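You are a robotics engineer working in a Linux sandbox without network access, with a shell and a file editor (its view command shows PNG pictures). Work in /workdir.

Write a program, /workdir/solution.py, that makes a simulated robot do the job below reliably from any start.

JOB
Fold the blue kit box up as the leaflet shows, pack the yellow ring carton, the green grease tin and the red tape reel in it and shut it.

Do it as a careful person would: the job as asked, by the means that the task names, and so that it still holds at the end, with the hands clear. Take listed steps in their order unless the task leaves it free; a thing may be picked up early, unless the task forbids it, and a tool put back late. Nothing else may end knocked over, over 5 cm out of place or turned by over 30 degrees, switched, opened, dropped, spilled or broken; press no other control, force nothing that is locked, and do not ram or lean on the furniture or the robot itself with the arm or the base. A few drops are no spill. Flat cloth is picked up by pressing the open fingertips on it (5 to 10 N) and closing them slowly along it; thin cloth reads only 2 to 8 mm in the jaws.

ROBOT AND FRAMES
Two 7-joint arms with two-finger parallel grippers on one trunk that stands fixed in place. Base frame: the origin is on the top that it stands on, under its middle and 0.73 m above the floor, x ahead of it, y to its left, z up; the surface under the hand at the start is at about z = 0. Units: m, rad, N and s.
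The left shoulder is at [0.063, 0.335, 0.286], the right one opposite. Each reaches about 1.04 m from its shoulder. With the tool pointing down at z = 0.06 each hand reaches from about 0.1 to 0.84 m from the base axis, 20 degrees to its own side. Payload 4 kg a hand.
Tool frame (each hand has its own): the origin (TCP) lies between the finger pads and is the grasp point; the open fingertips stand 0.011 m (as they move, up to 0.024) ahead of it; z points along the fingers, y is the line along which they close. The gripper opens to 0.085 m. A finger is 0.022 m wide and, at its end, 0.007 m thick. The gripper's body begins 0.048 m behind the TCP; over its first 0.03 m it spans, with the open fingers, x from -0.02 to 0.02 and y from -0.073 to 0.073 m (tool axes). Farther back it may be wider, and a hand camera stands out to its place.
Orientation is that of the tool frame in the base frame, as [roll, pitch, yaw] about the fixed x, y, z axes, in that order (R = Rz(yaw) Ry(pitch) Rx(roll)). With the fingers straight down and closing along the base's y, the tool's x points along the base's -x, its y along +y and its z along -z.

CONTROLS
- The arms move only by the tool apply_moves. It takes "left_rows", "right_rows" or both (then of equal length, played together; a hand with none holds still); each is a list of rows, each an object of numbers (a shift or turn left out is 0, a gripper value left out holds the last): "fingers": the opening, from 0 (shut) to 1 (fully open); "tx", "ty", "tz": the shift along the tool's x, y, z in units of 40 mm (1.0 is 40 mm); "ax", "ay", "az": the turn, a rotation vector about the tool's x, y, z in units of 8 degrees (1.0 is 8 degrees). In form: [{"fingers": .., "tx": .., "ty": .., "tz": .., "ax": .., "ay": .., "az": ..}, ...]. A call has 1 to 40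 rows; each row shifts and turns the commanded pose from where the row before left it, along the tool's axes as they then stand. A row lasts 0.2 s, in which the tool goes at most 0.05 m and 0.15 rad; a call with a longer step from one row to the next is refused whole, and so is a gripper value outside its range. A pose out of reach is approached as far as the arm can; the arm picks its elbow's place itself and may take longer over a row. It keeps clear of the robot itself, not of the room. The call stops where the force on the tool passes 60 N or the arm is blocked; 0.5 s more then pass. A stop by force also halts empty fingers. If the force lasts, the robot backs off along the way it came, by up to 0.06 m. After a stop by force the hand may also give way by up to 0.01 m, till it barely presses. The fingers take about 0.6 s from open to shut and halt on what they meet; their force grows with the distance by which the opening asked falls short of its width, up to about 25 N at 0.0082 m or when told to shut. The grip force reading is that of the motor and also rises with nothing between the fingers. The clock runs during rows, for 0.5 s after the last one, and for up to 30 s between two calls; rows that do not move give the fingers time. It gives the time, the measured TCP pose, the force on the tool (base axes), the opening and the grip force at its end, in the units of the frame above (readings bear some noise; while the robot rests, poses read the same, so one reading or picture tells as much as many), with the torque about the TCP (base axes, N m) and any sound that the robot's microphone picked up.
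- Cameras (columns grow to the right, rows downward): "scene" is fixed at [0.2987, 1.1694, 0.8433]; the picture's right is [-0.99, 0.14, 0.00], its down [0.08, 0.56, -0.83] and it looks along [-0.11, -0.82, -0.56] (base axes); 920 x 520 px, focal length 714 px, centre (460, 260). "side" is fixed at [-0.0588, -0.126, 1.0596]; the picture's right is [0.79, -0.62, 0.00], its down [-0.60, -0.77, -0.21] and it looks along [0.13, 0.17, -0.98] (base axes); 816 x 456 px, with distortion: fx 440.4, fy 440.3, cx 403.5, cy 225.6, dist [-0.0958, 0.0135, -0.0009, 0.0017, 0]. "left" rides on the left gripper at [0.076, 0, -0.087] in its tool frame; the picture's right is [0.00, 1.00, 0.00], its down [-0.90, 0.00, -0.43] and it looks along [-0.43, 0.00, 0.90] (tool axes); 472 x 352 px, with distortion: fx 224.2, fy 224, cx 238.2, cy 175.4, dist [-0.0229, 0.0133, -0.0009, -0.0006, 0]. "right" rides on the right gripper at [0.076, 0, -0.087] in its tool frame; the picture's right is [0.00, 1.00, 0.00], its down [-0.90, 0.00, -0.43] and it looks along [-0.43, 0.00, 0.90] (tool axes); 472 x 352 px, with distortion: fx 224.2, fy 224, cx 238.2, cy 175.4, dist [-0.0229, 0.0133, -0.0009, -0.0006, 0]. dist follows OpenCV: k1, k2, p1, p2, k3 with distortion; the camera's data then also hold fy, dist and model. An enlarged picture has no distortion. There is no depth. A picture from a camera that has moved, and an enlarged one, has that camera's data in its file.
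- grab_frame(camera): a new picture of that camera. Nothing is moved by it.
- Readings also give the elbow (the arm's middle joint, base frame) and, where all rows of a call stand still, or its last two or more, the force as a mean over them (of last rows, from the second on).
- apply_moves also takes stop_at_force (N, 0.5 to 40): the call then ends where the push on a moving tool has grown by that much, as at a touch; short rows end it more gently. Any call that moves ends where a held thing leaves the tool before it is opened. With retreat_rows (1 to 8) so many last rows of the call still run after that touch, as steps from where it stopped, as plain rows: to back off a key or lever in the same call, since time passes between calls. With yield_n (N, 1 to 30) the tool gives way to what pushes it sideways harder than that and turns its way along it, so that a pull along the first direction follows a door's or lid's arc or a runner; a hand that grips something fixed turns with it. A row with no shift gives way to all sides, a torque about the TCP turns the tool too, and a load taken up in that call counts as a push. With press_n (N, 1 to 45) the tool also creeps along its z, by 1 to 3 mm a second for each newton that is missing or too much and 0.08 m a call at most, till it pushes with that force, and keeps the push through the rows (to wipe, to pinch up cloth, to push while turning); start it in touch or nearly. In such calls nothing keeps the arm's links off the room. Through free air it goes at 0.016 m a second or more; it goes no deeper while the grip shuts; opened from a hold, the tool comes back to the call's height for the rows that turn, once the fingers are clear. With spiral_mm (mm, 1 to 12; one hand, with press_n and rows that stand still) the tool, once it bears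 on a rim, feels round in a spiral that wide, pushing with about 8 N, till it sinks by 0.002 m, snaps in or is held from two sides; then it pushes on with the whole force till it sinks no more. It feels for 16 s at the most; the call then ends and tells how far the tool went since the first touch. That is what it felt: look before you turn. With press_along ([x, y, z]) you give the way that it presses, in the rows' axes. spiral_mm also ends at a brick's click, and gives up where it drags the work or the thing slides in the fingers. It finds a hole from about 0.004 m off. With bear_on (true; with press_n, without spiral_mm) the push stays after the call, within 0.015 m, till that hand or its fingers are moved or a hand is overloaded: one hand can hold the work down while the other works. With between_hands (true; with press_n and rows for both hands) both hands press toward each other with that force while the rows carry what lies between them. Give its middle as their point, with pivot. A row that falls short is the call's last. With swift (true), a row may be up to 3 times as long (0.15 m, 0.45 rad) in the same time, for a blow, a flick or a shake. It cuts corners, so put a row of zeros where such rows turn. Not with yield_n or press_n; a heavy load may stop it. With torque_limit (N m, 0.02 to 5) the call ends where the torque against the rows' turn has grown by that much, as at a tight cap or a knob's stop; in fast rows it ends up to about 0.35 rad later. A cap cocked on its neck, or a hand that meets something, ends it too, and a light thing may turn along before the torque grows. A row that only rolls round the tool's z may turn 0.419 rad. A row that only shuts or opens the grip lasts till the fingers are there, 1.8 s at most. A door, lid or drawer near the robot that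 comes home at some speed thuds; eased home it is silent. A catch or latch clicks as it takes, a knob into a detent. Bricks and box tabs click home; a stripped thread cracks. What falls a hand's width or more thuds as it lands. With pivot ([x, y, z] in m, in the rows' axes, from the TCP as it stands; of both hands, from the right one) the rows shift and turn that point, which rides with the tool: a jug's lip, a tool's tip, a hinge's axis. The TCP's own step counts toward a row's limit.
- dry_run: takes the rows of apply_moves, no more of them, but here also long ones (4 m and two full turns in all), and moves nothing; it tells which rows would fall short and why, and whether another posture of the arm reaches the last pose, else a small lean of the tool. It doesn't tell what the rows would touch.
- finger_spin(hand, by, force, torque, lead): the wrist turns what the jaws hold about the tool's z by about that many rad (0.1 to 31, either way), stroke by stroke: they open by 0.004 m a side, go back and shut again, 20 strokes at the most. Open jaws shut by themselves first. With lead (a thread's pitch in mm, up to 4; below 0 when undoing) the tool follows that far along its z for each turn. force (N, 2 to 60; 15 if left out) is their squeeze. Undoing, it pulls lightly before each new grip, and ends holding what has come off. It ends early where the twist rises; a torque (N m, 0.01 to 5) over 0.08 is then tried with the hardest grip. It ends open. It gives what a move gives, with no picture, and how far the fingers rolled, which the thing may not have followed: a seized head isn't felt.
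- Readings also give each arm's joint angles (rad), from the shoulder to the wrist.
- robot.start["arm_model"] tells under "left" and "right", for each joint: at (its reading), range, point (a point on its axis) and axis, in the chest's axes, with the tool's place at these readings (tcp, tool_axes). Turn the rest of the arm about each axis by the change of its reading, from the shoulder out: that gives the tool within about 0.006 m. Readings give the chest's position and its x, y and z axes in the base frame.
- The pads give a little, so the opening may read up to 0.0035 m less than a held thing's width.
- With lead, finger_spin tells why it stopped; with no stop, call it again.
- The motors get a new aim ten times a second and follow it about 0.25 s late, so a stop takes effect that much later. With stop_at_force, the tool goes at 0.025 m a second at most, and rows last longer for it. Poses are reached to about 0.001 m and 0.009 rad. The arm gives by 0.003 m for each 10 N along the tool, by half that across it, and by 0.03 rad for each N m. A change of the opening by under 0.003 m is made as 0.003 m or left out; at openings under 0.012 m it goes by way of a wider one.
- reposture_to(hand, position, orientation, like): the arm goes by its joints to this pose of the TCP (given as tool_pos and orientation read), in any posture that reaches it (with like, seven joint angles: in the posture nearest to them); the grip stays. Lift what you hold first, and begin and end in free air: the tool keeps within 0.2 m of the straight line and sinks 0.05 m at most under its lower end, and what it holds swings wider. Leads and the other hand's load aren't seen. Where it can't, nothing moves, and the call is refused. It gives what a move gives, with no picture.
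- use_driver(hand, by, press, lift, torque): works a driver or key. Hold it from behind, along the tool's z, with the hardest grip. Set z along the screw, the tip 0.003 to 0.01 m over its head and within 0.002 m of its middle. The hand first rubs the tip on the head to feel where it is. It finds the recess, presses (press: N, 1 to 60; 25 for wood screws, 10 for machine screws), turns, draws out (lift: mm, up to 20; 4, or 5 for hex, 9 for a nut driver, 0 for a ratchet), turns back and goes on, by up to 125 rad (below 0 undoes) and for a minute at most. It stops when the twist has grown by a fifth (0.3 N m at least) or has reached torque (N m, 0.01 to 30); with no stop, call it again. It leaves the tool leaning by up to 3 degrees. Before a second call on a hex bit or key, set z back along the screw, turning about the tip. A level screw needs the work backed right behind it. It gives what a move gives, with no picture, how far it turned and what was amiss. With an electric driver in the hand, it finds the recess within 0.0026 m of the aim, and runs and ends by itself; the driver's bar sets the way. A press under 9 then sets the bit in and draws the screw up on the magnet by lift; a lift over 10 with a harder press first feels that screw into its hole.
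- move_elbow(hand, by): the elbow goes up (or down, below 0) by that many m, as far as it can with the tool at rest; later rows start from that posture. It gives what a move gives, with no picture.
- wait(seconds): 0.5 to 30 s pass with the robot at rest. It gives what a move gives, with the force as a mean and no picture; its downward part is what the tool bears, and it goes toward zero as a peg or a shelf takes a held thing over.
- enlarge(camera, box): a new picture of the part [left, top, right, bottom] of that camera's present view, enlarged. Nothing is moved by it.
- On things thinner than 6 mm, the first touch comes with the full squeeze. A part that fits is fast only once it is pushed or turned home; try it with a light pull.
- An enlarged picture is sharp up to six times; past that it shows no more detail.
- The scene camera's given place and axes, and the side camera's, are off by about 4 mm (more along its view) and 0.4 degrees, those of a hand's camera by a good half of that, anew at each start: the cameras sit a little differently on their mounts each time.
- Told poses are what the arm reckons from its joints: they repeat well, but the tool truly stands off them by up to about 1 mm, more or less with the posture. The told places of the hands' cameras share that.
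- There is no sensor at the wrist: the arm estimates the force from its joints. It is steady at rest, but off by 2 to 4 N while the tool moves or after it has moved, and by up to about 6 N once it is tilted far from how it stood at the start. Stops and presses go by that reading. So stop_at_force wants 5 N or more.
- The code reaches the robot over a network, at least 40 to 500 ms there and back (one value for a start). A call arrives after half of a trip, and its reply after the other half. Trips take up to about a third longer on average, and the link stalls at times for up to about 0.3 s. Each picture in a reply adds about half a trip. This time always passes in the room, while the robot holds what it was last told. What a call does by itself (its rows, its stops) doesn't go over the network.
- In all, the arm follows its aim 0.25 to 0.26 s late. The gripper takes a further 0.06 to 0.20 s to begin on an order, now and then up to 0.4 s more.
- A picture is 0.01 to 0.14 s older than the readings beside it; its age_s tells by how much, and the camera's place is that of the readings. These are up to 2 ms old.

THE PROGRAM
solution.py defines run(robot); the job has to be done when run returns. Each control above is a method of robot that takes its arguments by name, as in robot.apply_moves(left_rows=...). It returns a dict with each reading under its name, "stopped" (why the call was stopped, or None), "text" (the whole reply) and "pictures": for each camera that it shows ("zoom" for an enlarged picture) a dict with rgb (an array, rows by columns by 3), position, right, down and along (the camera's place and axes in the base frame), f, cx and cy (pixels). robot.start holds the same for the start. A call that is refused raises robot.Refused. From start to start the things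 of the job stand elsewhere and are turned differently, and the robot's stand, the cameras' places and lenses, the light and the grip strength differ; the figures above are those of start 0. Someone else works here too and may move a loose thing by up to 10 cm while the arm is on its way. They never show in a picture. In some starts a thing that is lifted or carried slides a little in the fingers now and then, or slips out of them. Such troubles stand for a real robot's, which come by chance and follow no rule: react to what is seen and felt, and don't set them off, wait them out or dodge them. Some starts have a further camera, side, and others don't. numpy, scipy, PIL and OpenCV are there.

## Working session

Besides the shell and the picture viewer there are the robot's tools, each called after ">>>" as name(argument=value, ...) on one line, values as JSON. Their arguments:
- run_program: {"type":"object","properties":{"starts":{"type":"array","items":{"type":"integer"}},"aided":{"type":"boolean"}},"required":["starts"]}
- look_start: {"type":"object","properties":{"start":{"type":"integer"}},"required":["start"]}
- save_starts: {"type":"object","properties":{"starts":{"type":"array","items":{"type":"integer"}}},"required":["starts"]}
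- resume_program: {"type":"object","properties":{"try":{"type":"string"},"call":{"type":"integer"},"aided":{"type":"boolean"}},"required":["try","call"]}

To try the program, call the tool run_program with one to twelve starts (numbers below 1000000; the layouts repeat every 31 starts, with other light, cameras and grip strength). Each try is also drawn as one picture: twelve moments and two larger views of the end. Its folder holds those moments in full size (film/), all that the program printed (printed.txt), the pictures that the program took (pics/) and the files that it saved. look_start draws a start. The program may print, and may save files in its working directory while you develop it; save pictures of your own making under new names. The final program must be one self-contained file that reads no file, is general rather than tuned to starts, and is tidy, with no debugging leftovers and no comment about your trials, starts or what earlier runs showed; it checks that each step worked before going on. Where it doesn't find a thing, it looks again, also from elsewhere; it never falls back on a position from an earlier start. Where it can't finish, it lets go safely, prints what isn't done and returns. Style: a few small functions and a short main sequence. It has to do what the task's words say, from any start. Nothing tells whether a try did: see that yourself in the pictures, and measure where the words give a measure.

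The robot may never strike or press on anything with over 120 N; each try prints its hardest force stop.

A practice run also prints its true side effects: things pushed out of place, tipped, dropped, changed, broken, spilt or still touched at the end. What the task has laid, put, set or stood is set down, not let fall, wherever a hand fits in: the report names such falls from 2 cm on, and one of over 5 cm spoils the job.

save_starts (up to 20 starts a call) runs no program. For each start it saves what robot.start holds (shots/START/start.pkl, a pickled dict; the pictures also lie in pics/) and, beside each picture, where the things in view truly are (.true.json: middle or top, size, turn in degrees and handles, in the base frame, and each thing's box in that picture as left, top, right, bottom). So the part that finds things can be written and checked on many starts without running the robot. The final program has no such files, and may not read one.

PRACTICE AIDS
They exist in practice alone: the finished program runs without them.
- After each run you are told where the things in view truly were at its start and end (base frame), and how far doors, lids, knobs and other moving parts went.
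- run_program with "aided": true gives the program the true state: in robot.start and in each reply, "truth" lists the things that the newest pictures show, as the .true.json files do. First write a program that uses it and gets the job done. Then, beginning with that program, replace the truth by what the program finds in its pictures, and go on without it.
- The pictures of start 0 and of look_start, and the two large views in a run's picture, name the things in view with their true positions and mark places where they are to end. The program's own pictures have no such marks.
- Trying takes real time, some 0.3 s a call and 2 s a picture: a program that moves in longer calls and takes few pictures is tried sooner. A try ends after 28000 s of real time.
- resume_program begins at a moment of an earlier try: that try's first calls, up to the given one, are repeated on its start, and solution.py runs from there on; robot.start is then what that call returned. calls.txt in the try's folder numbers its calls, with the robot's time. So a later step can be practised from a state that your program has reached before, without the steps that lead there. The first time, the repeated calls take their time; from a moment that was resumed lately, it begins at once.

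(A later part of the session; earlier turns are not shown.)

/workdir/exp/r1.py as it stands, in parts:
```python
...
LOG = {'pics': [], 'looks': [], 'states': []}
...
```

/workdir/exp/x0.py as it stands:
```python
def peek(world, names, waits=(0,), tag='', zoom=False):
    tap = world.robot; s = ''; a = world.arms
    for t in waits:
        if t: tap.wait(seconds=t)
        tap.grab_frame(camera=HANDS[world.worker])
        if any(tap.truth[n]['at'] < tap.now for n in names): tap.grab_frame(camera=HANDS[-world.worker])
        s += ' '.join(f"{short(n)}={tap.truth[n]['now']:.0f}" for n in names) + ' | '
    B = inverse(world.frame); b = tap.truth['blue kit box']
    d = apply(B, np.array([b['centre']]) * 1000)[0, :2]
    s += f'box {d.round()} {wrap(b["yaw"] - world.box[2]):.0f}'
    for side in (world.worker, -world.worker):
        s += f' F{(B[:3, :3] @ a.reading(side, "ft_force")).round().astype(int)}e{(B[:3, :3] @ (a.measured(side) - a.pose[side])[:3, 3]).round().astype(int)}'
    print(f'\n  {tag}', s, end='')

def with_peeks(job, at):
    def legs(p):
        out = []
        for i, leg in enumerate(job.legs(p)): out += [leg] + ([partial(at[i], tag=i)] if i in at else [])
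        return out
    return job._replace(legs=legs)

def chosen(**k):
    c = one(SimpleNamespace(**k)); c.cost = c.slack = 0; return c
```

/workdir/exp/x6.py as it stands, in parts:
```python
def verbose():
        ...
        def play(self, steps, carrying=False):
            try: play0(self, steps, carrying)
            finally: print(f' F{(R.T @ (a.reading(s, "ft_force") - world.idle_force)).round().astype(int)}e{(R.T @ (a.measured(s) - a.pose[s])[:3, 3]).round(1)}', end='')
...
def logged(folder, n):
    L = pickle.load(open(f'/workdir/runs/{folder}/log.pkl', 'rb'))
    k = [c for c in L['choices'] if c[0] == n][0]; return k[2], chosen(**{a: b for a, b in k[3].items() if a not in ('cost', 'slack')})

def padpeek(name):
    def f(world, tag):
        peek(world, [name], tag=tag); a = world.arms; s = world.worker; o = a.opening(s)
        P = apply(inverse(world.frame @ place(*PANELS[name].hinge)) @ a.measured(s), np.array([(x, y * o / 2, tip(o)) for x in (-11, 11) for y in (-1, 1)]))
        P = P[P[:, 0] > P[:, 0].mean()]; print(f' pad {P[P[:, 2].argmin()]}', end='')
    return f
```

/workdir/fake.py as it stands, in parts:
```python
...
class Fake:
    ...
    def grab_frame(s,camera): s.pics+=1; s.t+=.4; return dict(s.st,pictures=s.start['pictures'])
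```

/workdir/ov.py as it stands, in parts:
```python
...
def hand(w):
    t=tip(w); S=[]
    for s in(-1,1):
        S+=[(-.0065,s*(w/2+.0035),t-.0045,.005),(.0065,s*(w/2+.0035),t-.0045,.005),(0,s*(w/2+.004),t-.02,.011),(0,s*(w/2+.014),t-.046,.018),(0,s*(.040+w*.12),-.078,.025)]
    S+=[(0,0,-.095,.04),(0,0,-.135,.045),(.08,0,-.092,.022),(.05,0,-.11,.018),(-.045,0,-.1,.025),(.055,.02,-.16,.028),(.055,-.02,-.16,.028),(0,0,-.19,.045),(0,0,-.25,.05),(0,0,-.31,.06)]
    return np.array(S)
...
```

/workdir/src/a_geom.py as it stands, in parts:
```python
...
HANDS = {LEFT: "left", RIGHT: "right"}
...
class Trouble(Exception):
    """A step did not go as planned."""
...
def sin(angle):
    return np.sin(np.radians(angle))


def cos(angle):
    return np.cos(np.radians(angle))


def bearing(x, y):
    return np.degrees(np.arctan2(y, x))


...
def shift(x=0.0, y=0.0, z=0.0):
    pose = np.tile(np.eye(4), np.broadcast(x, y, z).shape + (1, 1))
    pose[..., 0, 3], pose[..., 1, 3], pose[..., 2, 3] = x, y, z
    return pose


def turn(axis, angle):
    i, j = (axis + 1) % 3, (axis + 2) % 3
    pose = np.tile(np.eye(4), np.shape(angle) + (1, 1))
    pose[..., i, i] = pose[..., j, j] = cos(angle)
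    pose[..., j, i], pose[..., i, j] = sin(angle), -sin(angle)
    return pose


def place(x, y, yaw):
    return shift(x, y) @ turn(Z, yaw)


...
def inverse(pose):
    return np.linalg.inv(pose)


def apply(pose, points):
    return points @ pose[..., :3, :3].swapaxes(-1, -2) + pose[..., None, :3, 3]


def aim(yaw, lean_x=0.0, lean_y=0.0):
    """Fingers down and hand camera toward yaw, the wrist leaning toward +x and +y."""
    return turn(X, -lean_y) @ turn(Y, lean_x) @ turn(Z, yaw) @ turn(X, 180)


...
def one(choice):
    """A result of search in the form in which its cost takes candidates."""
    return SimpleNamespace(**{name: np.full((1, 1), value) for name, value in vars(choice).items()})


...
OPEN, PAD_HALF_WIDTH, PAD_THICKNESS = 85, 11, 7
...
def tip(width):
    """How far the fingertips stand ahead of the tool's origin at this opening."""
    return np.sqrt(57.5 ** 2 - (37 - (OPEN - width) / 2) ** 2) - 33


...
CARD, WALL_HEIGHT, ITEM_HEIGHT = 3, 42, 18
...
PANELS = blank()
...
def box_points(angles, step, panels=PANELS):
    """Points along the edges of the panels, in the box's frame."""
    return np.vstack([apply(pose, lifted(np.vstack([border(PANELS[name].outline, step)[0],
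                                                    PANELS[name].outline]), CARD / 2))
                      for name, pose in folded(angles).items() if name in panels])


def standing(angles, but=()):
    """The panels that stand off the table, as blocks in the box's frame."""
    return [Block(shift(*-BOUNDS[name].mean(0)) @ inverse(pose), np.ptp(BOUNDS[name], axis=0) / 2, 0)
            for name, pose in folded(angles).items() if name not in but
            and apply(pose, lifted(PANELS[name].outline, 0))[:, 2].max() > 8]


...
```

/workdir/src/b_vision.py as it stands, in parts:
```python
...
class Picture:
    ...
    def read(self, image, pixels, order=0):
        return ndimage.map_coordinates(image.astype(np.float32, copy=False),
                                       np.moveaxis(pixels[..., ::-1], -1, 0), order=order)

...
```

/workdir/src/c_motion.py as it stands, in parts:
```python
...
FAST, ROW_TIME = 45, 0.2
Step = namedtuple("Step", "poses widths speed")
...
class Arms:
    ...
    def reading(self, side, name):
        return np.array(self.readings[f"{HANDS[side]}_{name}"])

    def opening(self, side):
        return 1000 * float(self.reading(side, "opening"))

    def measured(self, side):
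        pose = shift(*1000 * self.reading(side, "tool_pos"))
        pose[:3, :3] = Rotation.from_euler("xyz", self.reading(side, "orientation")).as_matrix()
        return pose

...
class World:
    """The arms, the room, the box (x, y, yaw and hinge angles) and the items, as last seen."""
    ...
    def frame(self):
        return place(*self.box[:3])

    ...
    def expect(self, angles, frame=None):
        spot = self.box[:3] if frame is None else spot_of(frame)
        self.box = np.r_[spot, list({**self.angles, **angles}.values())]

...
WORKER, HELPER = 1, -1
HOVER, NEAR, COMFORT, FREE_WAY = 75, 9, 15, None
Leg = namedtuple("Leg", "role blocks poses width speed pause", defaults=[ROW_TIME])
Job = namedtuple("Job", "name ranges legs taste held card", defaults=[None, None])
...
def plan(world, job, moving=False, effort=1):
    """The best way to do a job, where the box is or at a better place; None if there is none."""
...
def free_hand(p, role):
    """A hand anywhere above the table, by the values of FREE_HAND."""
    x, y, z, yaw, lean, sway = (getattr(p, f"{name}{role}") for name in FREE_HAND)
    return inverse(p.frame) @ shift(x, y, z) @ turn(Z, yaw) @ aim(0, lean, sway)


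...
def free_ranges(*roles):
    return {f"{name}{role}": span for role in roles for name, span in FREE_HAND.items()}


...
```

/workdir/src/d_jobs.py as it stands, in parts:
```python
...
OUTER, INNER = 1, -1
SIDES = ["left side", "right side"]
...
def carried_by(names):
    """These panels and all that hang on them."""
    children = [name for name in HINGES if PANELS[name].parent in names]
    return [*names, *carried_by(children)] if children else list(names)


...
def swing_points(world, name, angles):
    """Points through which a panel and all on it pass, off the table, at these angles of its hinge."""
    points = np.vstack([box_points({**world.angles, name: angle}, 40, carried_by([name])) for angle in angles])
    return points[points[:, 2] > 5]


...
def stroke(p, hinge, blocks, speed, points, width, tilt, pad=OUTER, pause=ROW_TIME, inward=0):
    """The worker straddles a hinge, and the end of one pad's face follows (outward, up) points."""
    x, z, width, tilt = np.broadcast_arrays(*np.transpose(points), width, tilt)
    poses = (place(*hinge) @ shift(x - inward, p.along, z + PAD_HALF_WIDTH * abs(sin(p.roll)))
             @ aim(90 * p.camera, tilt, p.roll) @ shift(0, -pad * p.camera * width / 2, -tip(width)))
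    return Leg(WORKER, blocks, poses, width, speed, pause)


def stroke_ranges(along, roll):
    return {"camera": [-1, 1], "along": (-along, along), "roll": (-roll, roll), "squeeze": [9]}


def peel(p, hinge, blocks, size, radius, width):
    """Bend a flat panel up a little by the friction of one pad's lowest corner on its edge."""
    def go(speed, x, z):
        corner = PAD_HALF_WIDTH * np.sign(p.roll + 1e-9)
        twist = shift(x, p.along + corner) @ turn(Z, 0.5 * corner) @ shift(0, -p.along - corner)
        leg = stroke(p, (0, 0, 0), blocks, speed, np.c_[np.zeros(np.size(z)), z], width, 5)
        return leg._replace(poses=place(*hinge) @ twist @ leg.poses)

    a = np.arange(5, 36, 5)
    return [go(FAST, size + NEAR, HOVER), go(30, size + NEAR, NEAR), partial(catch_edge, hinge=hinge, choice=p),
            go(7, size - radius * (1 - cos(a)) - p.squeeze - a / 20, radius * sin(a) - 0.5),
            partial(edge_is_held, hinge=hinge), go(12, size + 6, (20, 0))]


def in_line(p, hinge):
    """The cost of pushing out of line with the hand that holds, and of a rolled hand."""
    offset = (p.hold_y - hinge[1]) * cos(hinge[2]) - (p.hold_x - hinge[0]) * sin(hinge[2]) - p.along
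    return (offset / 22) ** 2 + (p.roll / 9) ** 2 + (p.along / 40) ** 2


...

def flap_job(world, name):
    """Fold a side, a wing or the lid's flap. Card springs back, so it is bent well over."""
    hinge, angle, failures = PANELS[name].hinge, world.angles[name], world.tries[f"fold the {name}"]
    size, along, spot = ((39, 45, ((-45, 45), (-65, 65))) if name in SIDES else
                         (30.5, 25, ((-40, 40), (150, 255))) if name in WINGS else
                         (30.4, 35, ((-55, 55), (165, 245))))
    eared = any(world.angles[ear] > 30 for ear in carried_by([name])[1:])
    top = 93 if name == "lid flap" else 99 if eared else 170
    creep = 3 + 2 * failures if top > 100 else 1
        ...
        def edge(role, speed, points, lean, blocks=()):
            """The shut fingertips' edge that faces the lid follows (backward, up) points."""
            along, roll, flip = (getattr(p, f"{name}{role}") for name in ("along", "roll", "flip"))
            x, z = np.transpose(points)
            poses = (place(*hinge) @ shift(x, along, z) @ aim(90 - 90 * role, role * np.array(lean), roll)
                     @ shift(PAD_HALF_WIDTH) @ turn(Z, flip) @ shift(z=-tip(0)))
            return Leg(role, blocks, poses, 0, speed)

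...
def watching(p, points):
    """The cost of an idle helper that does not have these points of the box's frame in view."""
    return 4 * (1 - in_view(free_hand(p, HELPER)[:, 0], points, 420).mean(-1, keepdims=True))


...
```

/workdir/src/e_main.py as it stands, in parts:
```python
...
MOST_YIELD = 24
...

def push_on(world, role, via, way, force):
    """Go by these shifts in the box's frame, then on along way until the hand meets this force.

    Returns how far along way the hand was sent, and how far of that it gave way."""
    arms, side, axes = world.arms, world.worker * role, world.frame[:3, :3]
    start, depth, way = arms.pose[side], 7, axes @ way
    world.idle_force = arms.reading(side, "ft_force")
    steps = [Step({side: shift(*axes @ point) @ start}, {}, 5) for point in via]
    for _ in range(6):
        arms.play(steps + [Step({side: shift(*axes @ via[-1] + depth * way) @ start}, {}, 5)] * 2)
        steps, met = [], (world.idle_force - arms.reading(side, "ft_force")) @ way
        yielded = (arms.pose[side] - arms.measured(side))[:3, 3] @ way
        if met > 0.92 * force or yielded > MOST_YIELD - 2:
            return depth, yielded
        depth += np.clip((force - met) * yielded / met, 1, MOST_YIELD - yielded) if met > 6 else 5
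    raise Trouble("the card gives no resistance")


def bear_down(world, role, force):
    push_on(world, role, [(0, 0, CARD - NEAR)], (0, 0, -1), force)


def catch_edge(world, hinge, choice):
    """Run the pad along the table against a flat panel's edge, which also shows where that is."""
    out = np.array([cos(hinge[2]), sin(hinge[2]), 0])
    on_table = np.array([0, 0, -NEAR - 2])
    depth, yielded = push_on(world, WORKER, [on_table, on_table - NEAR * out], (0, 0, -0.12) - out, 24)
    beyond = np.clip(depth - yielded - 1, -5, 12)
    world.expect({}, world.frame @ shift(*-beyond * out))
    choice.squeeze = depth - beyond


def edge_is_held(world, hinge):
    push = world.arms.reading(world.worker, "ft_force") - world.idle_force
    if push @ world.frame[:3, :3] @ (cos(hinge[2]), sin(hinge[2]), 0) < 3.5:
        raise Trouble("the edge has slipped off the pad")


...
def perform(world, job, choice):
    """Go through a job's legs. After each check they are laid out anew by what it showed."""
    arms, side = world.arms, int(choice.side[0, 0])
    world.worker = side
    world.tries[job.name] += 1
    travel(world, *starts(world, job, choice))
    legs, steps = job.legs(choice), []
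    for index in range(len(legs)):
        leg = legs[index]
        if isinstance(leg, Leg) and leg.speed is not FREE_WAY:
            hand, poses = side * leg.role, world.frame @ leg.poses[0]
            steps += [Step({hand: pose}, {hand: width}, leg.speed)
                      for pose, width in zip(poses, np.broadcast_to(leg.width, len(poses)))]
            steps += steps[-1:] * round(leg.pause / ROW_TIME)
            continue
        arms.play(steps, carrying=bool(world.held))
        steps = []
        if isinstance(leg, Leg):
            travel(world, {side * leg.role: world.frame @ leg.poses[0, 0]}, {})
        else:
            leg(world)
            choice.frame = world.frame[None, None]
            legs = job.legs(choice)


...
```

```bash
cd /workdir; python - <<'E'
s=open('src/c_motion.py').read()
s=s.replace('''Leg = namedtuple("Leg", "role blocks poses width speed pause", defaults=[ROW_TIME])''','''Leg = namedtuple("Leg", "role blocks poses width speed pause onward", defaults=[ROW_TIME, False])''')
open('src/c_motion.py','w').write(s)
s=open('src/e_main.py').read()
s=s.replace('''            hand, poses = side * leg.role, world.frame @ leg.poses[0]
''','''            hand, poses = side * leg.role, world.frame @ leg.poses[0]
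            if leg.onward:
                poses = arms.pose[hand] @ inverse(poses[0]) @ poses
''')
s=s.replace('''    start, depth, way = arms.pose[side], 7, axes @ way
    world.idle_force = arms.reading(side, "ft_force")
    steps = [Step({side: shift(*axes @ point) @ start}, {}, 5) for point in via]
    for _ in range(6):
        arms.play(steps + [Step({side: shift(*axes @ via[-1] + depth * way) @ start}, {}, 5)] * 2)
        steps, met = [], (world.idle_force - arms.reading(side, "ft_force")) @ way
''','''    start, depth, way = arms.pose[side], 7, axes @ way
    world.idle_force = arms.reading(side, "ft_force")
    steps = [Step({side: shift(*axes @ point) @ start}, {}, 5) for point in via]
    for _ in range(6):
        arms.play(steps + [Step({side: shift(*axes @ via[-1] + depth * way) @ start}, {}, 5)] * 2)
        steps, met = [], (world.idle_force - arms.reading(side, "ft_force")) @ way
''')
s=s.replace('''def catch_edge(''','''def stand_on_card(world, force):
    """Bear down with open fingers, and take out the lean that the load gives the hand."""
    arms, side = world.arms, world.worker
    wanted = arms.pose[side][:3, :3]
    bear_down(world, WORKER, force)
    pose = arms.pose[side] @ shift(z=tip(arms.width[side]))
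    pose[:3, :3] = wanted @ arms.measured(side)[:3, :3].T @ wanted
    arms.play([Step({side: pose @ shift(z=-tip(arms.width[side]))}, {}, 5)])


def note_span(world, choice):
    choice.span = world.arms.opening(world.worker)


def catch_edge(''')
open('src/e_main.py','w').write(s)
s=open('src/d_jobs.py').read()
s=s.replace('''def flap_job(''','''PINCH = dict(inside=12, gap=7, force=35, tilt=2.8, first=6, grip=10, top=40, push=3)


def raise_job(world, name):
    """Bend a flat panel up: one finger stands on the card, the other pinches the edge and swings up."""
    hinge, q = PANELS[name].hinge, SimpleNamespace(**PINCH)
    size, along = (39, 45) if name in SIDES else (30.5, 28)
    blocks = standing(world.angles, but=carried_by([name]))

    def legs(p):
        go = partial(stroke, p, hinge, blocks, pad=INNER)
        wide, span = size + q.inside + q.gap, size + q.inside
        a = np.arange(0, q.top + 1, 5)
        x, z = q.inside + PAD_THICKNESS + size * cos(a), size * sin(a) - CARD
        tilts, widths = -bearing(x, z), np.hypot(x, z) - PAD_THICKNESS
        tilts[0] = q.tilt
        heel = np.c_[PAD_THICKNESS * cos(tilts) - q.inside - PAD_THICKNESS, CARD + PAD_THICKNESS * np.maximum(sin(-tilts), 0)]
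        return [Leg(HELPER, standing(world.angles), free_hand(p, HELPER), OPEN, FAST),
                go(FAST, [(-q.inside, HOVER)], wide, q.tilt), partial(still_there, frame=p.frame),
                go(30, [(-q.inside, NEAR)], wide, q.tilt), partial(stand_on_card, force=q.force),
                go(5, [(-q.inside, CARD)] + [(-q.inside - q.push, CARD)] * 3, np.array([wide, span, span, span]), q.tilt)._replace(
                    width=np.array([wide, span, span - q.first, span - q.first]), onward=True),
                partial(note_span, choice=p),
                go(7, heel, widths, tilts)._replace(width=widths - span + getattr(p, "span", span) - q.grip * np.minimum(1, 0.6 + a / 12), onward=True, pause=0.6),
                partial(note_span, choice=p),
                go(8, [heel[-1], heel[-1] + (3, 25)], span + 8, tilts[-1]), go(FAST, [(-q.inside, HOVER)], span + 8, tilts[-1] / 2),
                partial(observe, expected={name: 16})]

    return Job(f"raise the {name}", {**stroke_ranges(along, 15), **free_ranges(HELPER)}, legs,
               lambda p: (p.roll / 5) ** 2 + (p.along / 35) ** 2 + watching(p, box_points(world.angles, 200, [name])),
               card=swing_points(world, name, (12, 40)))


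def flap_job(''')
open('src/d_jobs.py','w').write(s)
E
cat > exp/x10.py <<'E'
ORIGINAL = True
def run0(robot):
    world = World(robot); verbose()
    name, c = logged(*LOG['from']); name = name[9:]
    job = raise_job(world, name); c = plan(world, job, effort=2); legs0 = job.legs
    print({k: round(float(v[0, 0])) for k, v in vars(c).items() if k in ('along', 'roll', 'camera')})
    def look(world, tag):
        padpeek(name)(world, tag); a = world.arms; T = inverse(world.frame @ place(*PANELS[name].hinge)) @ a.measured(world.worker)
        print(f' w{a.opening(world.worker):.1f}/{a.width[world.worker]:.1f} g{a.reading(world.worker, "grasp_force"):.0f} tilt{-np.degrees(np.arcsin(T[0, 2])):.1f}', end='')
    job = with_peeks(job, {i: look for i in (4, 5, 7)})
    try: perform(world, job, c)
    except Trouble as e: print(e)
E
./mk2 exp/r1.py exp/x0.py exp/x6.py exp/x10.py
```

```text
(no output)
```

>>> resume_program(try="069_start14", call=20, aided=true)

```text
start 14: the program crashed; ended at 28 s after 0 calls; force stops 0; side effects: none; picture: runs/075_start14/film.png
truly, at the start (base frame, m): blue kit box middle [0.15, -0.143, 0.002], turned 176.0 degrees; yellow ring carton middle [0.14, 0.153, 0.009], turned -41.0 degrees; blue kit box inside top [0.15, -0.144, 0.003], turned 176.0 degrees; green grease tin middle [0.098, -0.57, 0.009], turned 134.0 degrees; red tape reel middle [-0.002, -0.47, 0.009], turned -51.0 degrees; leaflet middle [0.445, -0.283, 0.133], turned -97.0 degrees; blue kit box left lid wing middle [0.229, -0.348, 0.002], turned to 0.0 degrees (shut 90.0, open 0.0); blue kit box left front ear middle [0.257, -0.047, 0.002], turned to 0.0 degrees (shut 90.0, open 0.0); blue kit box lid flap middle [0.132, -0.431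, 0.002], turned to 0.0 degrees (shut 90.0, open 0.0); blue kit box left back ear middle [0.244, -0.249, 0.002], turned to 0.0 degrees (shut 90.0, open 0.0); blue kit box left side middle [0.251, -0.149, 0.002], turned to 0.0 degrees (shut 90.0, open 0.0); blue kit box lid middle [0.138, -0.339, 0.002], turned to 0.0 degrees (shut 90.0, open 0.0)
truly, at the end (base frame, m): blue kit box middle [0.15, -0.143, 0.002], turned 176.0 degrees; yellow ring carton middle [0.14, 0.153, 0.009], turned -41.0 degrees; blue kit box inside top [0.15, -0.144, 0.003], turned 176.0 degrees; green grease tin middle [0.098, -0.57, 0.009], turned 134.0 degrees; red tape reel middle [-0.002, -0.47, 0.009], turned -51.0 degrees; blue kit box left lid wing middle [0.229, -0.348, 0.002], turned to 0.0 degrees (shut 90.0, open 0.0); blue kit box lid middle [0.138, -0.339, 0.002], turned to 0.0 degrees (shut 90.0, open 0.0); blue kit box lid flap middle [0.132, -0.431, 0.002], turned to 0.0 degrees (shut 90.0, open 0.0); blue kit box front wall middle [0.156, -0.041, 0.002], turned to -0.0 degrees (shut 90.0, open 0.0); blue kit box left front ear middle [0.257, -0.047, 0.002], turned to 0.0 degrees (shut 90.0, open 0.0); blue kit box wall top middle [0.157, -0.019, 0.002], turned to 0.0 degrees (shut 90.0, open 0.0); blue kit box inner wall middle [0.159, 0.004, 0.002], turned to 0.0 degrees (shut 90.0, open 0.0); blue kit box left side middle [0.251, -0.149, 0.002], turned to 0.0 degrees (shut 90.0, open 0.0); blue kit box left back ear middle [0.244, -0.249, 0.002], turned to 0.0 degrees (shut 90.0, open 0.0); blue kit box back wall middle [0.143, -0.244, 0.002], turned to -0.0 degrees (shut 90.0, open 0.0); blue kit box right lid wing middle [0.046, -0.336, 0.002], turned to 0.0 degrees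 (shut 90.0, open 0.0)
truly, parts that move: blue kit box left lid wing turns from 90 (shut) to 0 (open) degrees: 0 at the start, 0 to 0 on the way, 0 at the end; blue kit box left front ear turns from 90 (shut) to 0 (open) degrees: 0 at the start, 0 to 0 on the way, 0 at the end; blue kit box lid flap turns from 90 (shut) to 0 (open) degrees: 0 at the start, 0 to 0 on the way, 0 at the end; blue kit box left back ear turns from 90 (shut) to 0 (open) degrees: 0 at the start, 0 to 0 on the way, 0 at the end; blue kit box left side turns from 90 (shut) to 0 (open) degrees: 0 at the start, 0 to 0 on the way, 0 at the end; blue kit box lid turns from 90 (shut) to 0 (open) degrees: 0 at the start, 0 to 0 on the way, 0 at the end; blue kit box front wall turns from 90 (shut) to 0 (open) degrees: -0 at the start, -0 to -0 on the way, -0 at the end; blue kit box wall top turns from 90 (shut) to 0 (open) degrees: 0 at the start, 0 to 0 on the way, 0 at the end
end 28s cpu 2
Traceback (most recent call last):
  File "solution.py", line 1968, in run
    try: run0(tap)
         ~~~~^^^^^
  File "solution.py", line 2029, in run0
    print({k: round(float(v[0, 0])) for k, v in vars(c).items() if k in ('along', 'roll', 'camera')})
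                                                ~~~~^^^
TypeError: vars() argument must have __dict__ attribute
```

>>> resume_program(try="069_start5", call=205, aided=true)

```text
start 5: the program ran to its end; ended at 518 s after 19 calls; force stops 0; side effects: none; picture: runs/076_start5/film.png
truly, at the start (base frame, m): blue kit box middle [0.328, -0.334, 0.002], turned -166.0 degrees; yellow ring carton middle [0.131, -0.06, 0.009], turned 167.0 degrees; blue kit box inside top [0.328, -0.336, 0.003], turned -166.0 degrees; green grease tin middle [0.609, -0.382, 0.009], turned -56.0 degrees; red tape reel middle [0.568, -0.585, 0.009], turned -146.0 degrees; leaflet middle [0.443, -0.052, 0.133], turned -57.0 degrees; blue kit box lid middle [0.375, -0.526, 0.002], turned to 0.0 degrees (shut 90.0, open 0.0); blue kit box lid flap middle [0.397, -0.615, 0.002], turned to 0.0 degrees (shut 90.0, open 0.0); blue kit box left lid wing middle [0.465, -0.506, 0.002], turned to 0.0 degrees (shut 90.0, open 0.0); blue kit box inner wall middle [0.292, -0.192, 0.002], turned to 0.0 degrees (shut 90.0, open 0.0); blue kit box left front ear middle [0.401, -0.211, 0.002], turned to 0.0 degrees (shut 90.0, open 0.0); blue kit box right lid wing middle [0.286, -0.55, 0.002], turned to 0.0 degrees (shut 90.0, open 0.0); blue kit box back wall middle [0.352, -0.433, 0.002], turned to -0.0 degrees (shut 90.0, open 0.0); blue kit box wall top middle [0.298, -0.214, 0.002], turned to 0.0 degrees (shut 90.0, open 0.0); blue kit box left back ear middle [0.45, -0.408, 0.002], turned to 0.0 degrees (shut 90.0, open 0.0); blue kit box front wall middle [0.303, -0.236, 0.002], turned to -0.0 degrees (shut 90.0, open 0.0)
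truly, at the end (base frame, m): blue kit box middle [0.339, -0.342, 0.002], turned -166.0 degrees; yellow ring carton middle [0.131, -0.06, 0.009], turned 167.0 degrees; blue kit box inside top [0.339, -0.343, 0.003], turned -166.0 degrees; green grease tin middle [0.609, -0.382, 0.009], turned -56.0 degrees; red tape reel middle [0.568, -0.585, 0.009], turned -146.0 degrees; blue kit box left lid wing middle [0.476, -0.514, 0.003], turned to 5.7 degrees (shut 90.0, open 0.0); blue kit box wall top middle [0.32, -0.266, 0.04], turned to 93.6 degrees (shut 90.0, open 0.0); blue kit box inner wall middle [0.321, -0.269, 0.021], turned to 85.4 degrees (shut 90.0, open 0.0); blue kit box front wall middle [0.319, -0.262, 0.021], turned to 89.2 degrees (shut 90.0, open 0.0); blue kit box lid middle [0.386, -0.533, 0.002], turned to 0.0 degrees (shut 90.0, open 0.0); blue kit box right front ear middle [0.264, -0.279, 0.021], turned to 89.5 degrees (shut 90.0, open 0.0); blue kit box right side middle [0.26, -0.361, 0.021], turned to 89.7 degrees (shut 90.0, open 0.0); blue kit box left side middle [0.418, -0.322, 0.021], turned to 89.6 degrees (shut 90.0, open 0.0); blue kit box lid flap middle [0.408, -0.622, 0.002], turned to 0.4 degrees (shut 90.0, open 0.0); blue kit box left back ear middle [0.415, -0.404, 0.021], turned to 88.9 degrees (shut 90.0, open 0.0); blue kit box right back ear middle [0.3, -0.432, 0.021], turned to 88.8 degrees (shut 90.0, open 0.0)
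truly, parts that move: blue kit box lid turns from 90 (shut) to 0 (open) degrees: 0 at the start, -0.2 to 0.3 on the way, 0 at the end; blue kit box lid flap turns from 90 (shut) to 0 (open) degrees: 0 at the start, 0 to 0.4 on the way, 0.4 at the end; blue kit box left lid wing turns from 90 (shut) to 0 (open) degrees: 0 at the start, 0 to 5.7 on the way, 5.7 at the end; blue kit box inner wall turns from 90 (shut) to 0 (open) degrees: 0 at the start, 0 to 85.4 on the way, 85.4 at the end; blue kit box left front ear turns from 90 (shut) to 0 (open) degrees: 0 at the start, 0 to 0 on the way, 0 at the end; blue kit box right lid wing turns from 90 (shut) to 0 (open) degrees: 0 at the start, 0 to 0 on the way, 0 at the end; blue kit box back wall turns from 90 (shut) to 0 (open) degrees: -0 at the start, -0.3 to 0.2 on the way, -0.1 at the end; blue kit box wall top turns from 90 (shut) to 0 (open) degrees: 0 at the start, 0 to 93.6 on the way, 93.6 at the end
{'camera': -1, 'along': -2, 'roll': -1}
[205 488s] raise left lid wing R1/15
  push 1 F[ 3 -4 13]e[-0.9  0.7  5.7] F[ 5 -7 30]e[-1.8  0.9 14.2] F[ 6 -8 36]e[-2.   0.9 16.3]
  4 llw=0 | box [ 0. -1.] -0 F[ 7 -8 35]e[-2  1 16] F[-1  0  1]e[0 0 0] pad [ 41.3 -14.   -1.1] w53.2/49.5 g12 tilt3.2
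  5 llw=0 | box [-2. -0.] -0 F[ 0 -5 35]e[-6  2 17] F[-1  0  1]e[0 0 0] pad [ 32.4 -15.1  -0.2] w40.7/36.5 g20 tilt2.5
  7 llw=0 | box [-2. -0.] -0 F[ 6  0 11]e[0 3 4] F[-1  0  1]e[0 0 0] pad [ 16.  -16.5   3. ] w28.8/26.7 g3 tilt-21.9 > llw=6 mv2 
end 517s cpu 4
```

```bash
cd /workdir; rm -rf runs/07[2-6]_*; python - <<'E'
s=open('src/c_motion.py').read()
s=s.replace('''speed pause onward", defaults=[ROW_TIME, False])''','''speed pause onward", defaults=[ROW_TIME, False])''')
open('src/c_motion.py','w').write(s)
s=open('src/e_main.py').read()
old=s[s.index("def push_on("):s.index("def edge_is_held")]
new='''def push_on(world, role, via, way, force, stiffness):
    """Go by this shift in the box's frame, then on along way until the hand meets this force.

    Returns how far along way the hand was sent, and how far of that it gave way."""
    arms, side, axes = world.arms, world.worker * role, world.frame[:3, :3]
    start, depth, way = shift(*axes @ via) @ arms.pose[side], force / stiffness, axes @ way
    for tries_left in range(5, -1, -1):
        arms.play([Step({side: shift(*depth * way) @ start}, {}, 6)] * 2)
        met = (world.idle_force - arms.reading(side, "ft_force")) @ way
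        yielded = (arms.pose[side] - arms.measured(side))[:3, 3] @ way
        if met > (0.9 if tries_left else 0.6) * force or yielded > MOST_YIELD - 2:
            return depth, yielded
        depth += np.clip((force - met) * yielded / met, 2.5, MOST_YIELD - yielded) if met > 6 else 4
    raise Trouble("the card gives no resistance")


def bear_down(world, role, force):
    world.idle_force = world.arms.reading(world.worker * role, "ft_force")
    push_on(world, role, (0, 0, CARD - NEAR), (0, 0, -1), force, 5.5)


def catch_edge(world, hinge, choice):
    """Push the fingers, pressed to the table, against a flat panel's edge; that also shows where it is."""
    out = np.array([cos(hinge[2]), sin(hinge[2]), 0])
    bear_down(world, WORKER, DOWN)
    depth, yielded = push_on(world, WORKER, -NEAR * out, -out, ACROSS, 2.2)
    beyond = np.clip(depth - yielded - 1, -5, 12)
    world.expect({}, world.frame @ shift(*-beyond * out))
    choice.squeeze = depth - beyond


DOWN, ACROSS = 12, 23


'''
s=s.replace(old,new)
s=s.replace('''            if leg.onward:
                poses = arms.pose[hand] @ inverse(poses[0]) @ poses
''','')
open('src/e_main.py','w').write(s)
s=open('src/c_motion.py').read()
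s=s.replace('''speed pause onward", defaults=[ROW_TIME, False])''','''speed pause", defaults=[ROW_TIME])''')
open('src/c_motion.py','w').write(s)
s=open('src/d_jobs.py').read()
s=s.replace(s[s.index("PINCH = dict"):s.index("def flap_job(")],'')
old=s[s.index("def peel("):s.index("def in_line")]
new='''def peel(p, hinge, blocks, size, radius, width):
    """Bend a flat panel up a little by the friction of one corner of the shut fingers on its edge."""
    end = np.sign(p.roll + 1e-9)
    corner = shift(PAD_HALF_WIDTH * end * p.camera, PAD_THICKNESS * p.camera, -tip(0))
    direction = turn(Z, 9 * end) @ aim(90 * p.camera, -3, end * np.maximum(abs(p.roll), 4))

    def go(speed, x, z):
        return Leg(WORKER, blocks, place(*hinge) @ shift(x, p.along, z) @ direction @ corner, 0, speed)

    a = np.arange(0, 36, 5)
    return [go(FAST, size + NEAR, HOVER), go(30, size + NEAR, NEAR - CARD), partial(catch_edge, hinge=hinge, choice=p),
            go(7, size - radius * (1 - cos(a)) - p.squeeze, radius * sin(a) - 1),
            partial(edge_is_held, hinge=hinge), go(12, size + 6, np.array([20, 32])),
            stroke(p, hinge, blocks, 25, [(size + 7, 30)], width, 5), stroke(p, hinge, blocks, 12, [(size + 6, 0)], width, 5)]


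'''
s=s.replace(old,new)
open('src/d_jobs.py','w').write(s)
s=open('exp/x6.py').read()
s=s.replace("way, force)","way, force, stiffness)")
open('exp/x6.py','w').write(s)
E
cat > /tmp/t.py <<'E'
import glob
exec(''.join(open(f).read() for f in sorted(glob.glob('src/[a-e]_*.py'))))
for cam in (1,-1):
  for roll in (10,-10):
    p=one(SimpleNamespace(camera=cam,roll=roll,along=0,squeeze=9)); T=peel(p,(0,0,0),(),39,39,45)[1].poses[0,0]
    print(cam,roll,apply(T,np.array([(x,y,tip(0)) for x in (-11,11) for y in (-7,7)])).round(1).tolist())
E
python /tmp/t.py
```

```text
1 10 [[48.0, 0.0, 6.0], [61.8, 2.3, 6.7], [44.6, 21.4, 2.2], [58.4, 23.7, 2.9]]
1 -10 [[44.6, -21.4, 2.2], [58.4, -23.7, 2.9], [48.0, 0.0, 6.0], [61.8, -2.3, 6.7]]
-1 10 [[58.4, 23.7, 2.9], [44.6, 21.4, 2.2], [61.8, 2.3, 6.7], [48.0, 0.0, 6.0]]
-1 -10 [[61.8, -2.3, 6.7], [48.0, 0.0, 6.0], [58.4, -23.7, 2.9], [44.6, -21.4, 2.2]]
```

```bash
cd /workdir; sed -i 's/corner = shift(PAD_HALF_WIDTH \* end \* p.camera,/corner = shift(-PAD_HALF_WIDTH * end * p.camera,/' src/d_jobs.py; python /tmp/t.py
cat > exp/x9.py <<'E'
ORIGINAL = True
def run0(robot):
    world = World(robot); verbose()
    name, c = logged(*LOG['from']); name = name[9:]; c.frame = world.frame[None, None]
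    job = flap_job(world, name)
    if REPLAN: c = plan(world, job, effort=2)
    def look(world, tag):
        peek(world, [name], tag=tag); a = world.arms
        P = apply(inverse(world.frame @ place(*PANELS[name].hinge)) @ a.measured(world.worker), np.array([(x, y, tip(0)) for x in (-11, 11) for y in (-7, 7)]))
        print(f' pad {P[P[:, 0].argmin()]}', end='')
    try: perform(world, with_peeks(job, {7: look}), c)
    except Trouble as e: print(e)
REPLAN = False
E
./mk2 exp/r1.py exp/x0.py exp/x6.py exp/x9.py
```

```text
1 10 [[51.4, -21.4, 9.8], [65.2, -19.1, 10.5], [48.0, 0.0, 6.0], [61.8, 2.3, 6.7]]
1 -10 [[48.0, 0.0, 6.0], [61.8, -2.3, 6.7], [51.4, 21.4, 9.8], [65.2, 19.1, 10.5]]
-1 10 [[61.8, 2.3, 6.7], [48.0, 0.0, 6.0], [65.2, -19.1, 10.5], [51.4, -21.4, 9.8]]
-1 -10 [[65.2, 19.1, 10.5], [51.4, 21.4, 9.8], [61.8, -2.3, 6.7], [48.0, 0.0, 6.0]]
```

>>> resume_program(try="069_start14", call=20, aided=true)

```text
start 14: the program ran to its end; ended at 53 s after 19 calls; force stops 0; side effects: kit box is still touched; picture: runs/077_start14/film.png
truly, at the start (base frame, m): blue kit box middle [0.15, -0.143, 0.002], turned 176.0 degrees; yellow ring carton middle [0.14, 0.153, 0.009], turned -41.0 degrees; blue kit box inside top [0.15, -0.144, 0.003], turned 176.0 degrees; green grease tin middle [0.098, -0.57, 0.009], turned 134.0 degrees; red tape reel middle [-0.002, -0.47, 0.009], turned -51.0 degrees; leaflet middle [0.445, -0.283, 0.133], turned -97.0 degrees; blue kit box left lid wing middle [0.229, -0.348, 0.002], turned to 0.0 degrees (shut 90.0, open 0.0); blue kit box left front ear middle [0.257, -0.047, 0.002], turned to 0.0 degrees (shut 90.0, open 0.0); blue kit box lid flap middle [0.132, -0.431, 0.002], turned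 to 0.0 degrees (shut 90.0, open 0.0); blue kit box left back ear middle [0.244, -0.249, 0.002], turned to 0.0 degrees (shut 90.0, open 0.0); blue kit box left side middle [0.251, -0.149, 0.002], turned to 0.0 degrees (shut 90.0, open 0.0); blue kit box lid middle [0.138, -0.339, 0.002], turned to 0.0 degrees (shut 90.0, open 0.0)
truly, at the end (base frame, m): blue kit box middle [0.138, -0.146, 0.001], turned -179.0 degrees; yellow ring carton middle [0.14, 0.153, 0.009], turned -41.0 degrees; blue kit box inside top [0.138, -0.147, 0.003], turned -179.0 degrees; green grease tin middle [0.098, -0.57, 0.009], turned 134.0 degrees; red tape reel middle [-0.002, -0.47, 0.009], turned -51.0 degrees; blue kit box left side middle [0.239, -0.145, 0.002], turned to 0.1 degrees (shut 90.0, open 0.0); blue kit box back wall middle [0.139, -0.247, 0.002], turned to 0.3 degrees (shut 90.0, open 0.0); blue kit box left front ear middle [0.238, -0.042, 0.002], turned to 1.4 degrees (shut 90.0, open 0.0); blue kit box left back ear middle [0.24, -0.245, 0.002], turned to 1.5 degrees (shut 90.0, open 0.0); blue kit box front wall middle [0.137, -0.044, 0.002], turned to 0.2 degrees (shut 90.0, open 0.0); blue kit box right side middle [0.037, -0.147, 0.002], turned to 0.2 degrees (shut 90.0, open 0.0); blue kit box wall top middle [0.137, -0.022, 0.002], turned to -0.0 degrees (shut 90.0, open 0.0); blue kit box right back ear middle [0.039, -0.247, 0.002], turned to 0.2 degrees (shut 90.0, open 0.0); blue kit box inner wall middle [0.137, 0.001, 0.002], turned to -0.0 degrees (shut 90.0, open 0.0); blue kit box lid middle [0.14, -0.343, 0.002], turned to -0.4 degrees (shut 90.0, open 0.0); blue kit box left lid wing middle [0.232, -0.344, 0.002], turned to -0.0 degrees (shut 90.0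, open 0.0)
truly, parts that move: blue kit box left lid wing turns from 90 (shut) to 0 (open) degrees: 0 at the start, 0 to 0 on the way, -0 at the end; blue kit box left front ear turns from 90 (shut) to 0 (open) degrees: 0 at the start, 0 to 1.4 on the way, 1.4 at the end; blue kit box lid flap turns from 90 (shut) to 0 (open) degrees: 0 at the start, 0 to 0 on the way, 0 at the end; blue kit box left back ear turns from 90 (shut) to 0 (open) degrees: 0 at the start, 0 to 1.5 on the way, 1.5 at the end; blue kit box left side turns from 90 (shut) to 0 (open) degrees: 0 at the start, 0 to 0.2 on the way, 0.1 at the end; blue kit box lid turns from 90 (shut) to 0 (open) degrees: 0 at the start, -0.4 to 0 on the way, -0.4 at the end; blue kit box front wall turns from 90 (shut) to 0 (open) degrees: -0 at the start, -0 to 0.2 on the way, 0.2 at the end; blue kit box wall top turns from 90 (shut) to 0 (open) degrees: 0 at the start, 0 to 0 on the way, -0 at the end
[20 28s] left side L0/0
  push -1 F[-2  1 19]e[0.3 0.7 5.7] F[-4  1 38]e[ 0.2  0.7 11.6]
  push 1 F[1 0 3]e[-0.   0.4  1.7] F[ 2 -3 10]e[-0.   0.4  5.6] F[ 3 -4 16]e[-0.1  0.4  8. ]
  push 1 F[-7 -1 12]e[-8.5  1.5  8.3] F[-17  -2  11]e[-16.4   0.8   8.4] F[-20  -3  12]e[-18.5  -0.2   8.4] F[-21  -4  13]e[-19.   -0.7   8.6]
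  7 ls=0 | box [0. 4.] 4 F[0 0 0]e[0 0 0] F[ 6  3 36]e[ 7  2 12] pad [ 8.6 37.7 21.7] the edge has slipped off the pad
end 53s cpu 2
```

>>> resume_program(try="069_start5", call=205, aided=true)

```text
start 5: the program ran to its end; ended at 516 s after 19 calls; force stops 0; side effects: kit box lid is still touched; kit box left dust is still touched; picture: runs/078_start5/film.png
truly, at the start (base frame, m): blue kit box middle [0.328, -0.334, 0.002], turned -166.0 degrees; yellow ring carton middle [0.131, -0.06, 0.009], turned 167.0 degrees; blue kit box inside top [0.328, -0.336, 0.003], turned -166.0 degrees; green grease tin middle [0.609, -0.382, 0.009], turned -56.0 degrees; red tape reel middle [0.568, -0.585, 0.009], turned -146.0 degrees; leaflet middle [0.443, -0.052, 0.133], turned -57.0 degrees; blue kit box lid middle [0.375, -0.526, 0.002], turned to 0.0 degrees (shut 90.0, open 0.0); blue kit box lid flap middle [0.397, -0.615, 0.002], turned to 0.0 degrees (shut 90.0, open 0.0); blue kit box left lid wing middle [0.465, -0.506, 0.002], turned to 0.0 degrees (shut 90.0, open 0.0); blue kit box inner wall middle [0.292, -0.192, 0.002], turned to 0.0 degrees (shut 90.0, open 0.0); blue kit box left front ear middle [0.401, -0.211, 0.002], turned to 0.0 degrees (shut 90.0, open 0.0); blue kit box right lid wing middle [0.286, -0.55, 0.002], turned to 0.0 degrees (shut 90.0, open 0.0); blue kit box back wall middle [0.352, -0.433, 0.002], turned to -0.0 degrees (shut 90.0, open 0.0); blue kit box wall top middle [0.298, -0.214, 0.002], turned to 0.0 degrees (shut 90.0, open 0.0); blue kit box left back ear middle [0.45, -0.408, 0.002], turned to 0.0 degrees (shut 90.0, open 0.0); blue kit box front wall middle [0.303, -0.236, 0.002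], turned to -0.0 degrees (shut 90.0, open 0.0)
truly, at the end (base frame, m): blue kit box middle [0.332, -0.352, 0.002], turned -167.0 degrees; yellow ring carton middle [0.131, -0.06, 0.009], turned 167.0 degrees; green grease tin middle [0.609, -0.382, 0.009], turned -56.0 degrees; red tape reel middle [0.568, -0.585, 0.009], turned -146.0 degrees; blue kit box left lid wing middle [0.467, -0.525, 0.001], turned to 0.0 degrees (shut 90.0, open 0.0); blue kit box back wall middle [0.355, -0.45, 0.001], turned to -0.1 degrees (shut 90.0, open 0.0); blue kit box right back ear middle [0.292, -0.442, 0.021], turned to 88.8 degrees (shut 90.0, open 0.0); blue kit box lid middle [0.377, -0.544, 0.001], turned to 0.1 degrees (shut 90.0, open 0.0); blue kit box right lid wing middle [0.289, -0.568, 0.002], turned to 0.3 degrees (shut 90.0, open 0.0); blue kit box left back ear middle [0.408, -0.415, 0.021], turned to 88.9 degrees (shut 90.0, open 0.0); blue kit box right side middle [0.252, -0.371, 0.021], turned to 89.6 degrees (shut 90.0, open 0.0); blue kit box lid flap middle [0.399, -0.633, 0.002], turned to 0.0 degrees (shut 90.0, open 0.0); blue kit box left side middle [0.411, -0.333, 0.021], turned to 89.6 degrees (shut 90.0, open 0.0); blue kit box inner wall middle [0.314, -0.279, 0.021], turned to 85.4 degrees (shut 90.0, open 0.0); blue kit box wall top middle [0.313, -0.275, 0.04], turned to 93.6 degrees (shut 90.0, open 0.0); blue kit box front wall middle [0.313, -0.272, 0.021], turned to 89.2 degrees (shut 90.0, open 0.0)
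truly, parts that move: blue kit box lid turns from 90 (shut) to 0 (open) degrees: 0 at the start, -0.2 to 0.1 on the way, 0.1 at the end; blue kit box lid flap turns from 90 (shut) to 0 (open) degrees: 0 at the start, 0 to 0 on the way, 0 at the end; blue kit box left lid wing turns from 90 (shut) to 0 (open) degrees: 0 at the start, -0.2 to 0.1 on the way, 0 at the end; blue kit box inner wall turns from 90 (shut) to 0 (open) degrees: 0 at the start, 0 to 85.4 on the way, 85.4 at the end; blue kit box left front ear turns from 90 (shut) to 0 (open) degrees: 0 at the start, 0 to 0 on the way, 0 at the end; blue kit box right lid wing turns from 90 (shut) to 0 (open) degrees: 0 at the start, 0 to 0.3 on the way, 0.3 at the end; blue kit box back wall turns from 90 (shut) to 0 (open) degrees: -0 at the start, -0.1 to 0.2 on the way, -0.1 at the end; blue kit box wall top turns from 90 (shut) to 0 (open) degrees: 0 at the start, 0 to 93.6 on the way, 93.6 at the end
[205 488s] left lid wing R0/0
  push -1 F[ 1 -2  5]e[0.  1.8 5.1] F[ 2 -4  8]e[0.1 2.  8.9] F[ 1 -9 21]e[-0.2  4.8 23.6]
  push 1 F[ 0 -1  6]e[-0.4  1.   1.6] F[ 2 -2 11]e[-0.4  1.   4. ] F[ 3 -3 17]e[-0.4  1.   6.5]
  push 1 F[-10   0  10]e[-8.7  1.8  6.2] F[-17   2   7]e[-13.1   3.7   6.5] F[-18   2   7]e[-14.3   4.2   6.2] F[-19   2   7]e[-15.    4.5   6.4] F[-9  1 17]e[-8.7  4.6  8.9] F[-8  0 16]e[-8.3  3.9  8.5] the card gives no resistance
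end 516s cpu 2
```

```bash
cd /workdir; cat > exp/x11.py <<'E'
ORIGINAL = True
def run0(robot):
    world = World(robot); a = world.arms; tap = world.robot
    name, c = logged(*LOG['from']); name = name[9:]; c.frame = world.frame[None, None]
    job = flap_job(world, name); legs0 = job.legs; hinge = PANELS[name].hinge; size = 39 if name in SIDES else 30.5
    out = np.array([cos(hinge[2]), sin(hinge[2]), 0]); cam = c.camera[0, 0]; along = c.along[0, 0]
    def true():
        tap.grab_frame(camera=HANDS[world.worker]); b = tap.truth['blue kit box']
        return place(b['centre'][0] * 1000, b['centre'][1] * 1000, b['yaw']), tap.truth[name]['now']
    def trials(world):
        s = world.worker
        for down, across, twist, roll, tilt, width in VARIANTS:
            F, rest = true(); world.expect({}, F); H = F @ place(*hinge); end = np.sign(roll + 1e-9)
            def pose(x, z): return H @ shift(x, along, z) @ turn(Z, twist * end) @ aim(90 * cam, tilt, roll) @ shift(-11 * end * cam, -cam * width / 2, -tip(width))
            def corners(F): return apply(inverse(F @ place(*hinge)) @ a.measured(s), np.array([(x * 11 * end * cam, cam * a.opening(s) / 2, tip(a.opening(s))) for x in (1, -1)]))
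            try:
                a.play([Step({s: pose(size + 9, 12)}, {s: width}, 20)] * 2 + [Step({s: pose(size + 9, 6)}, {}, 20)])
                bear_down(world, WORKER, down)
                push_on(world, WORKER, -NEAR * out, -out, across, 2.2)
                F0, a0 = true(); P0 = corners(F0); f0 = H[:3, :3].T @ (a.reading(s, 'ft_force') - world.idle_force); e = (a.measured(s) - a.pose[s])[2, 3]
                base = a.pose[s]
                up = lambda z, x: Step({s: shift(*H[:3, :3] @ (x, 0, z)) @ base}, {}, 5)
                a.play([up(e, 0), up(e + 3, 0), up(e + size * sin(12), -0.8)])
                F1, a1 = true(); P1 = corners(F1); f1 = H[:3, :3].T @ (a.reading(s, 'ft_force') - world.idle_force)
                zb = 1.5 + size * sin(a1) - 1.5 * cos(a1)
                print(f'\n{down},{across},tw{twist},r{roll},t{tilt},w{width} rest{rest:.1f}| F{f0[0]:.0f},{f0[2]:.0f} z{P0[0, 2]:.1f},{P0[1, 2]:.1f} pen{size - P0[0, 0]:.1f},{size - P0[1, 0]:.1f} | a{a1:.1f} F{f1[0]:.0f},{f1[2]:.0f} m{zb - P1[0, 2]:.1f} pen{size * cos(a1) + 1.5 * sin(a1) - P1[0, 0]:.1f}', end='')
                a.play([up(e + 2, 0), Step({s: pose(size + 8, 2)}, {}, 4)])
            except Trouble as t: print('\n', down, across, twist, roll, str(t)[:30], end=''); a.play([Step({s: pose(size + 9, 12)}, {}, 8)])
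        raise Trouble('done')
    try: perform(world, job._replace(legs=lambda p: legs0(p)[:5] + [trials]), c)
    except Trouble as e: print(e)
VARIANTS = [(4, 14, 5, 3, 5, 45), (12, 19, 5, 3, 5, 45), (20, 24, 5, 3, 5, 45), (4, 14, 0, 0, 5, 45), (12, 19, 0, 0, 5, 45), (20, 24, 0, 0, 5, 45),
            (12, 19, 5, 12, 5, 45), (12, 19, 2, 12, 5, 45), (12, 19, 2, 4, 3, 70), (20, 20, 2, 4, 3, 70), (12, 19, 2, 4, 10, 45), (4, 22, 2, 4, 5, 45)]
E
./mk2 exp/r1.py exp/x0.py exp/x6.py exp/x11.py
```

```text
(no output)
```

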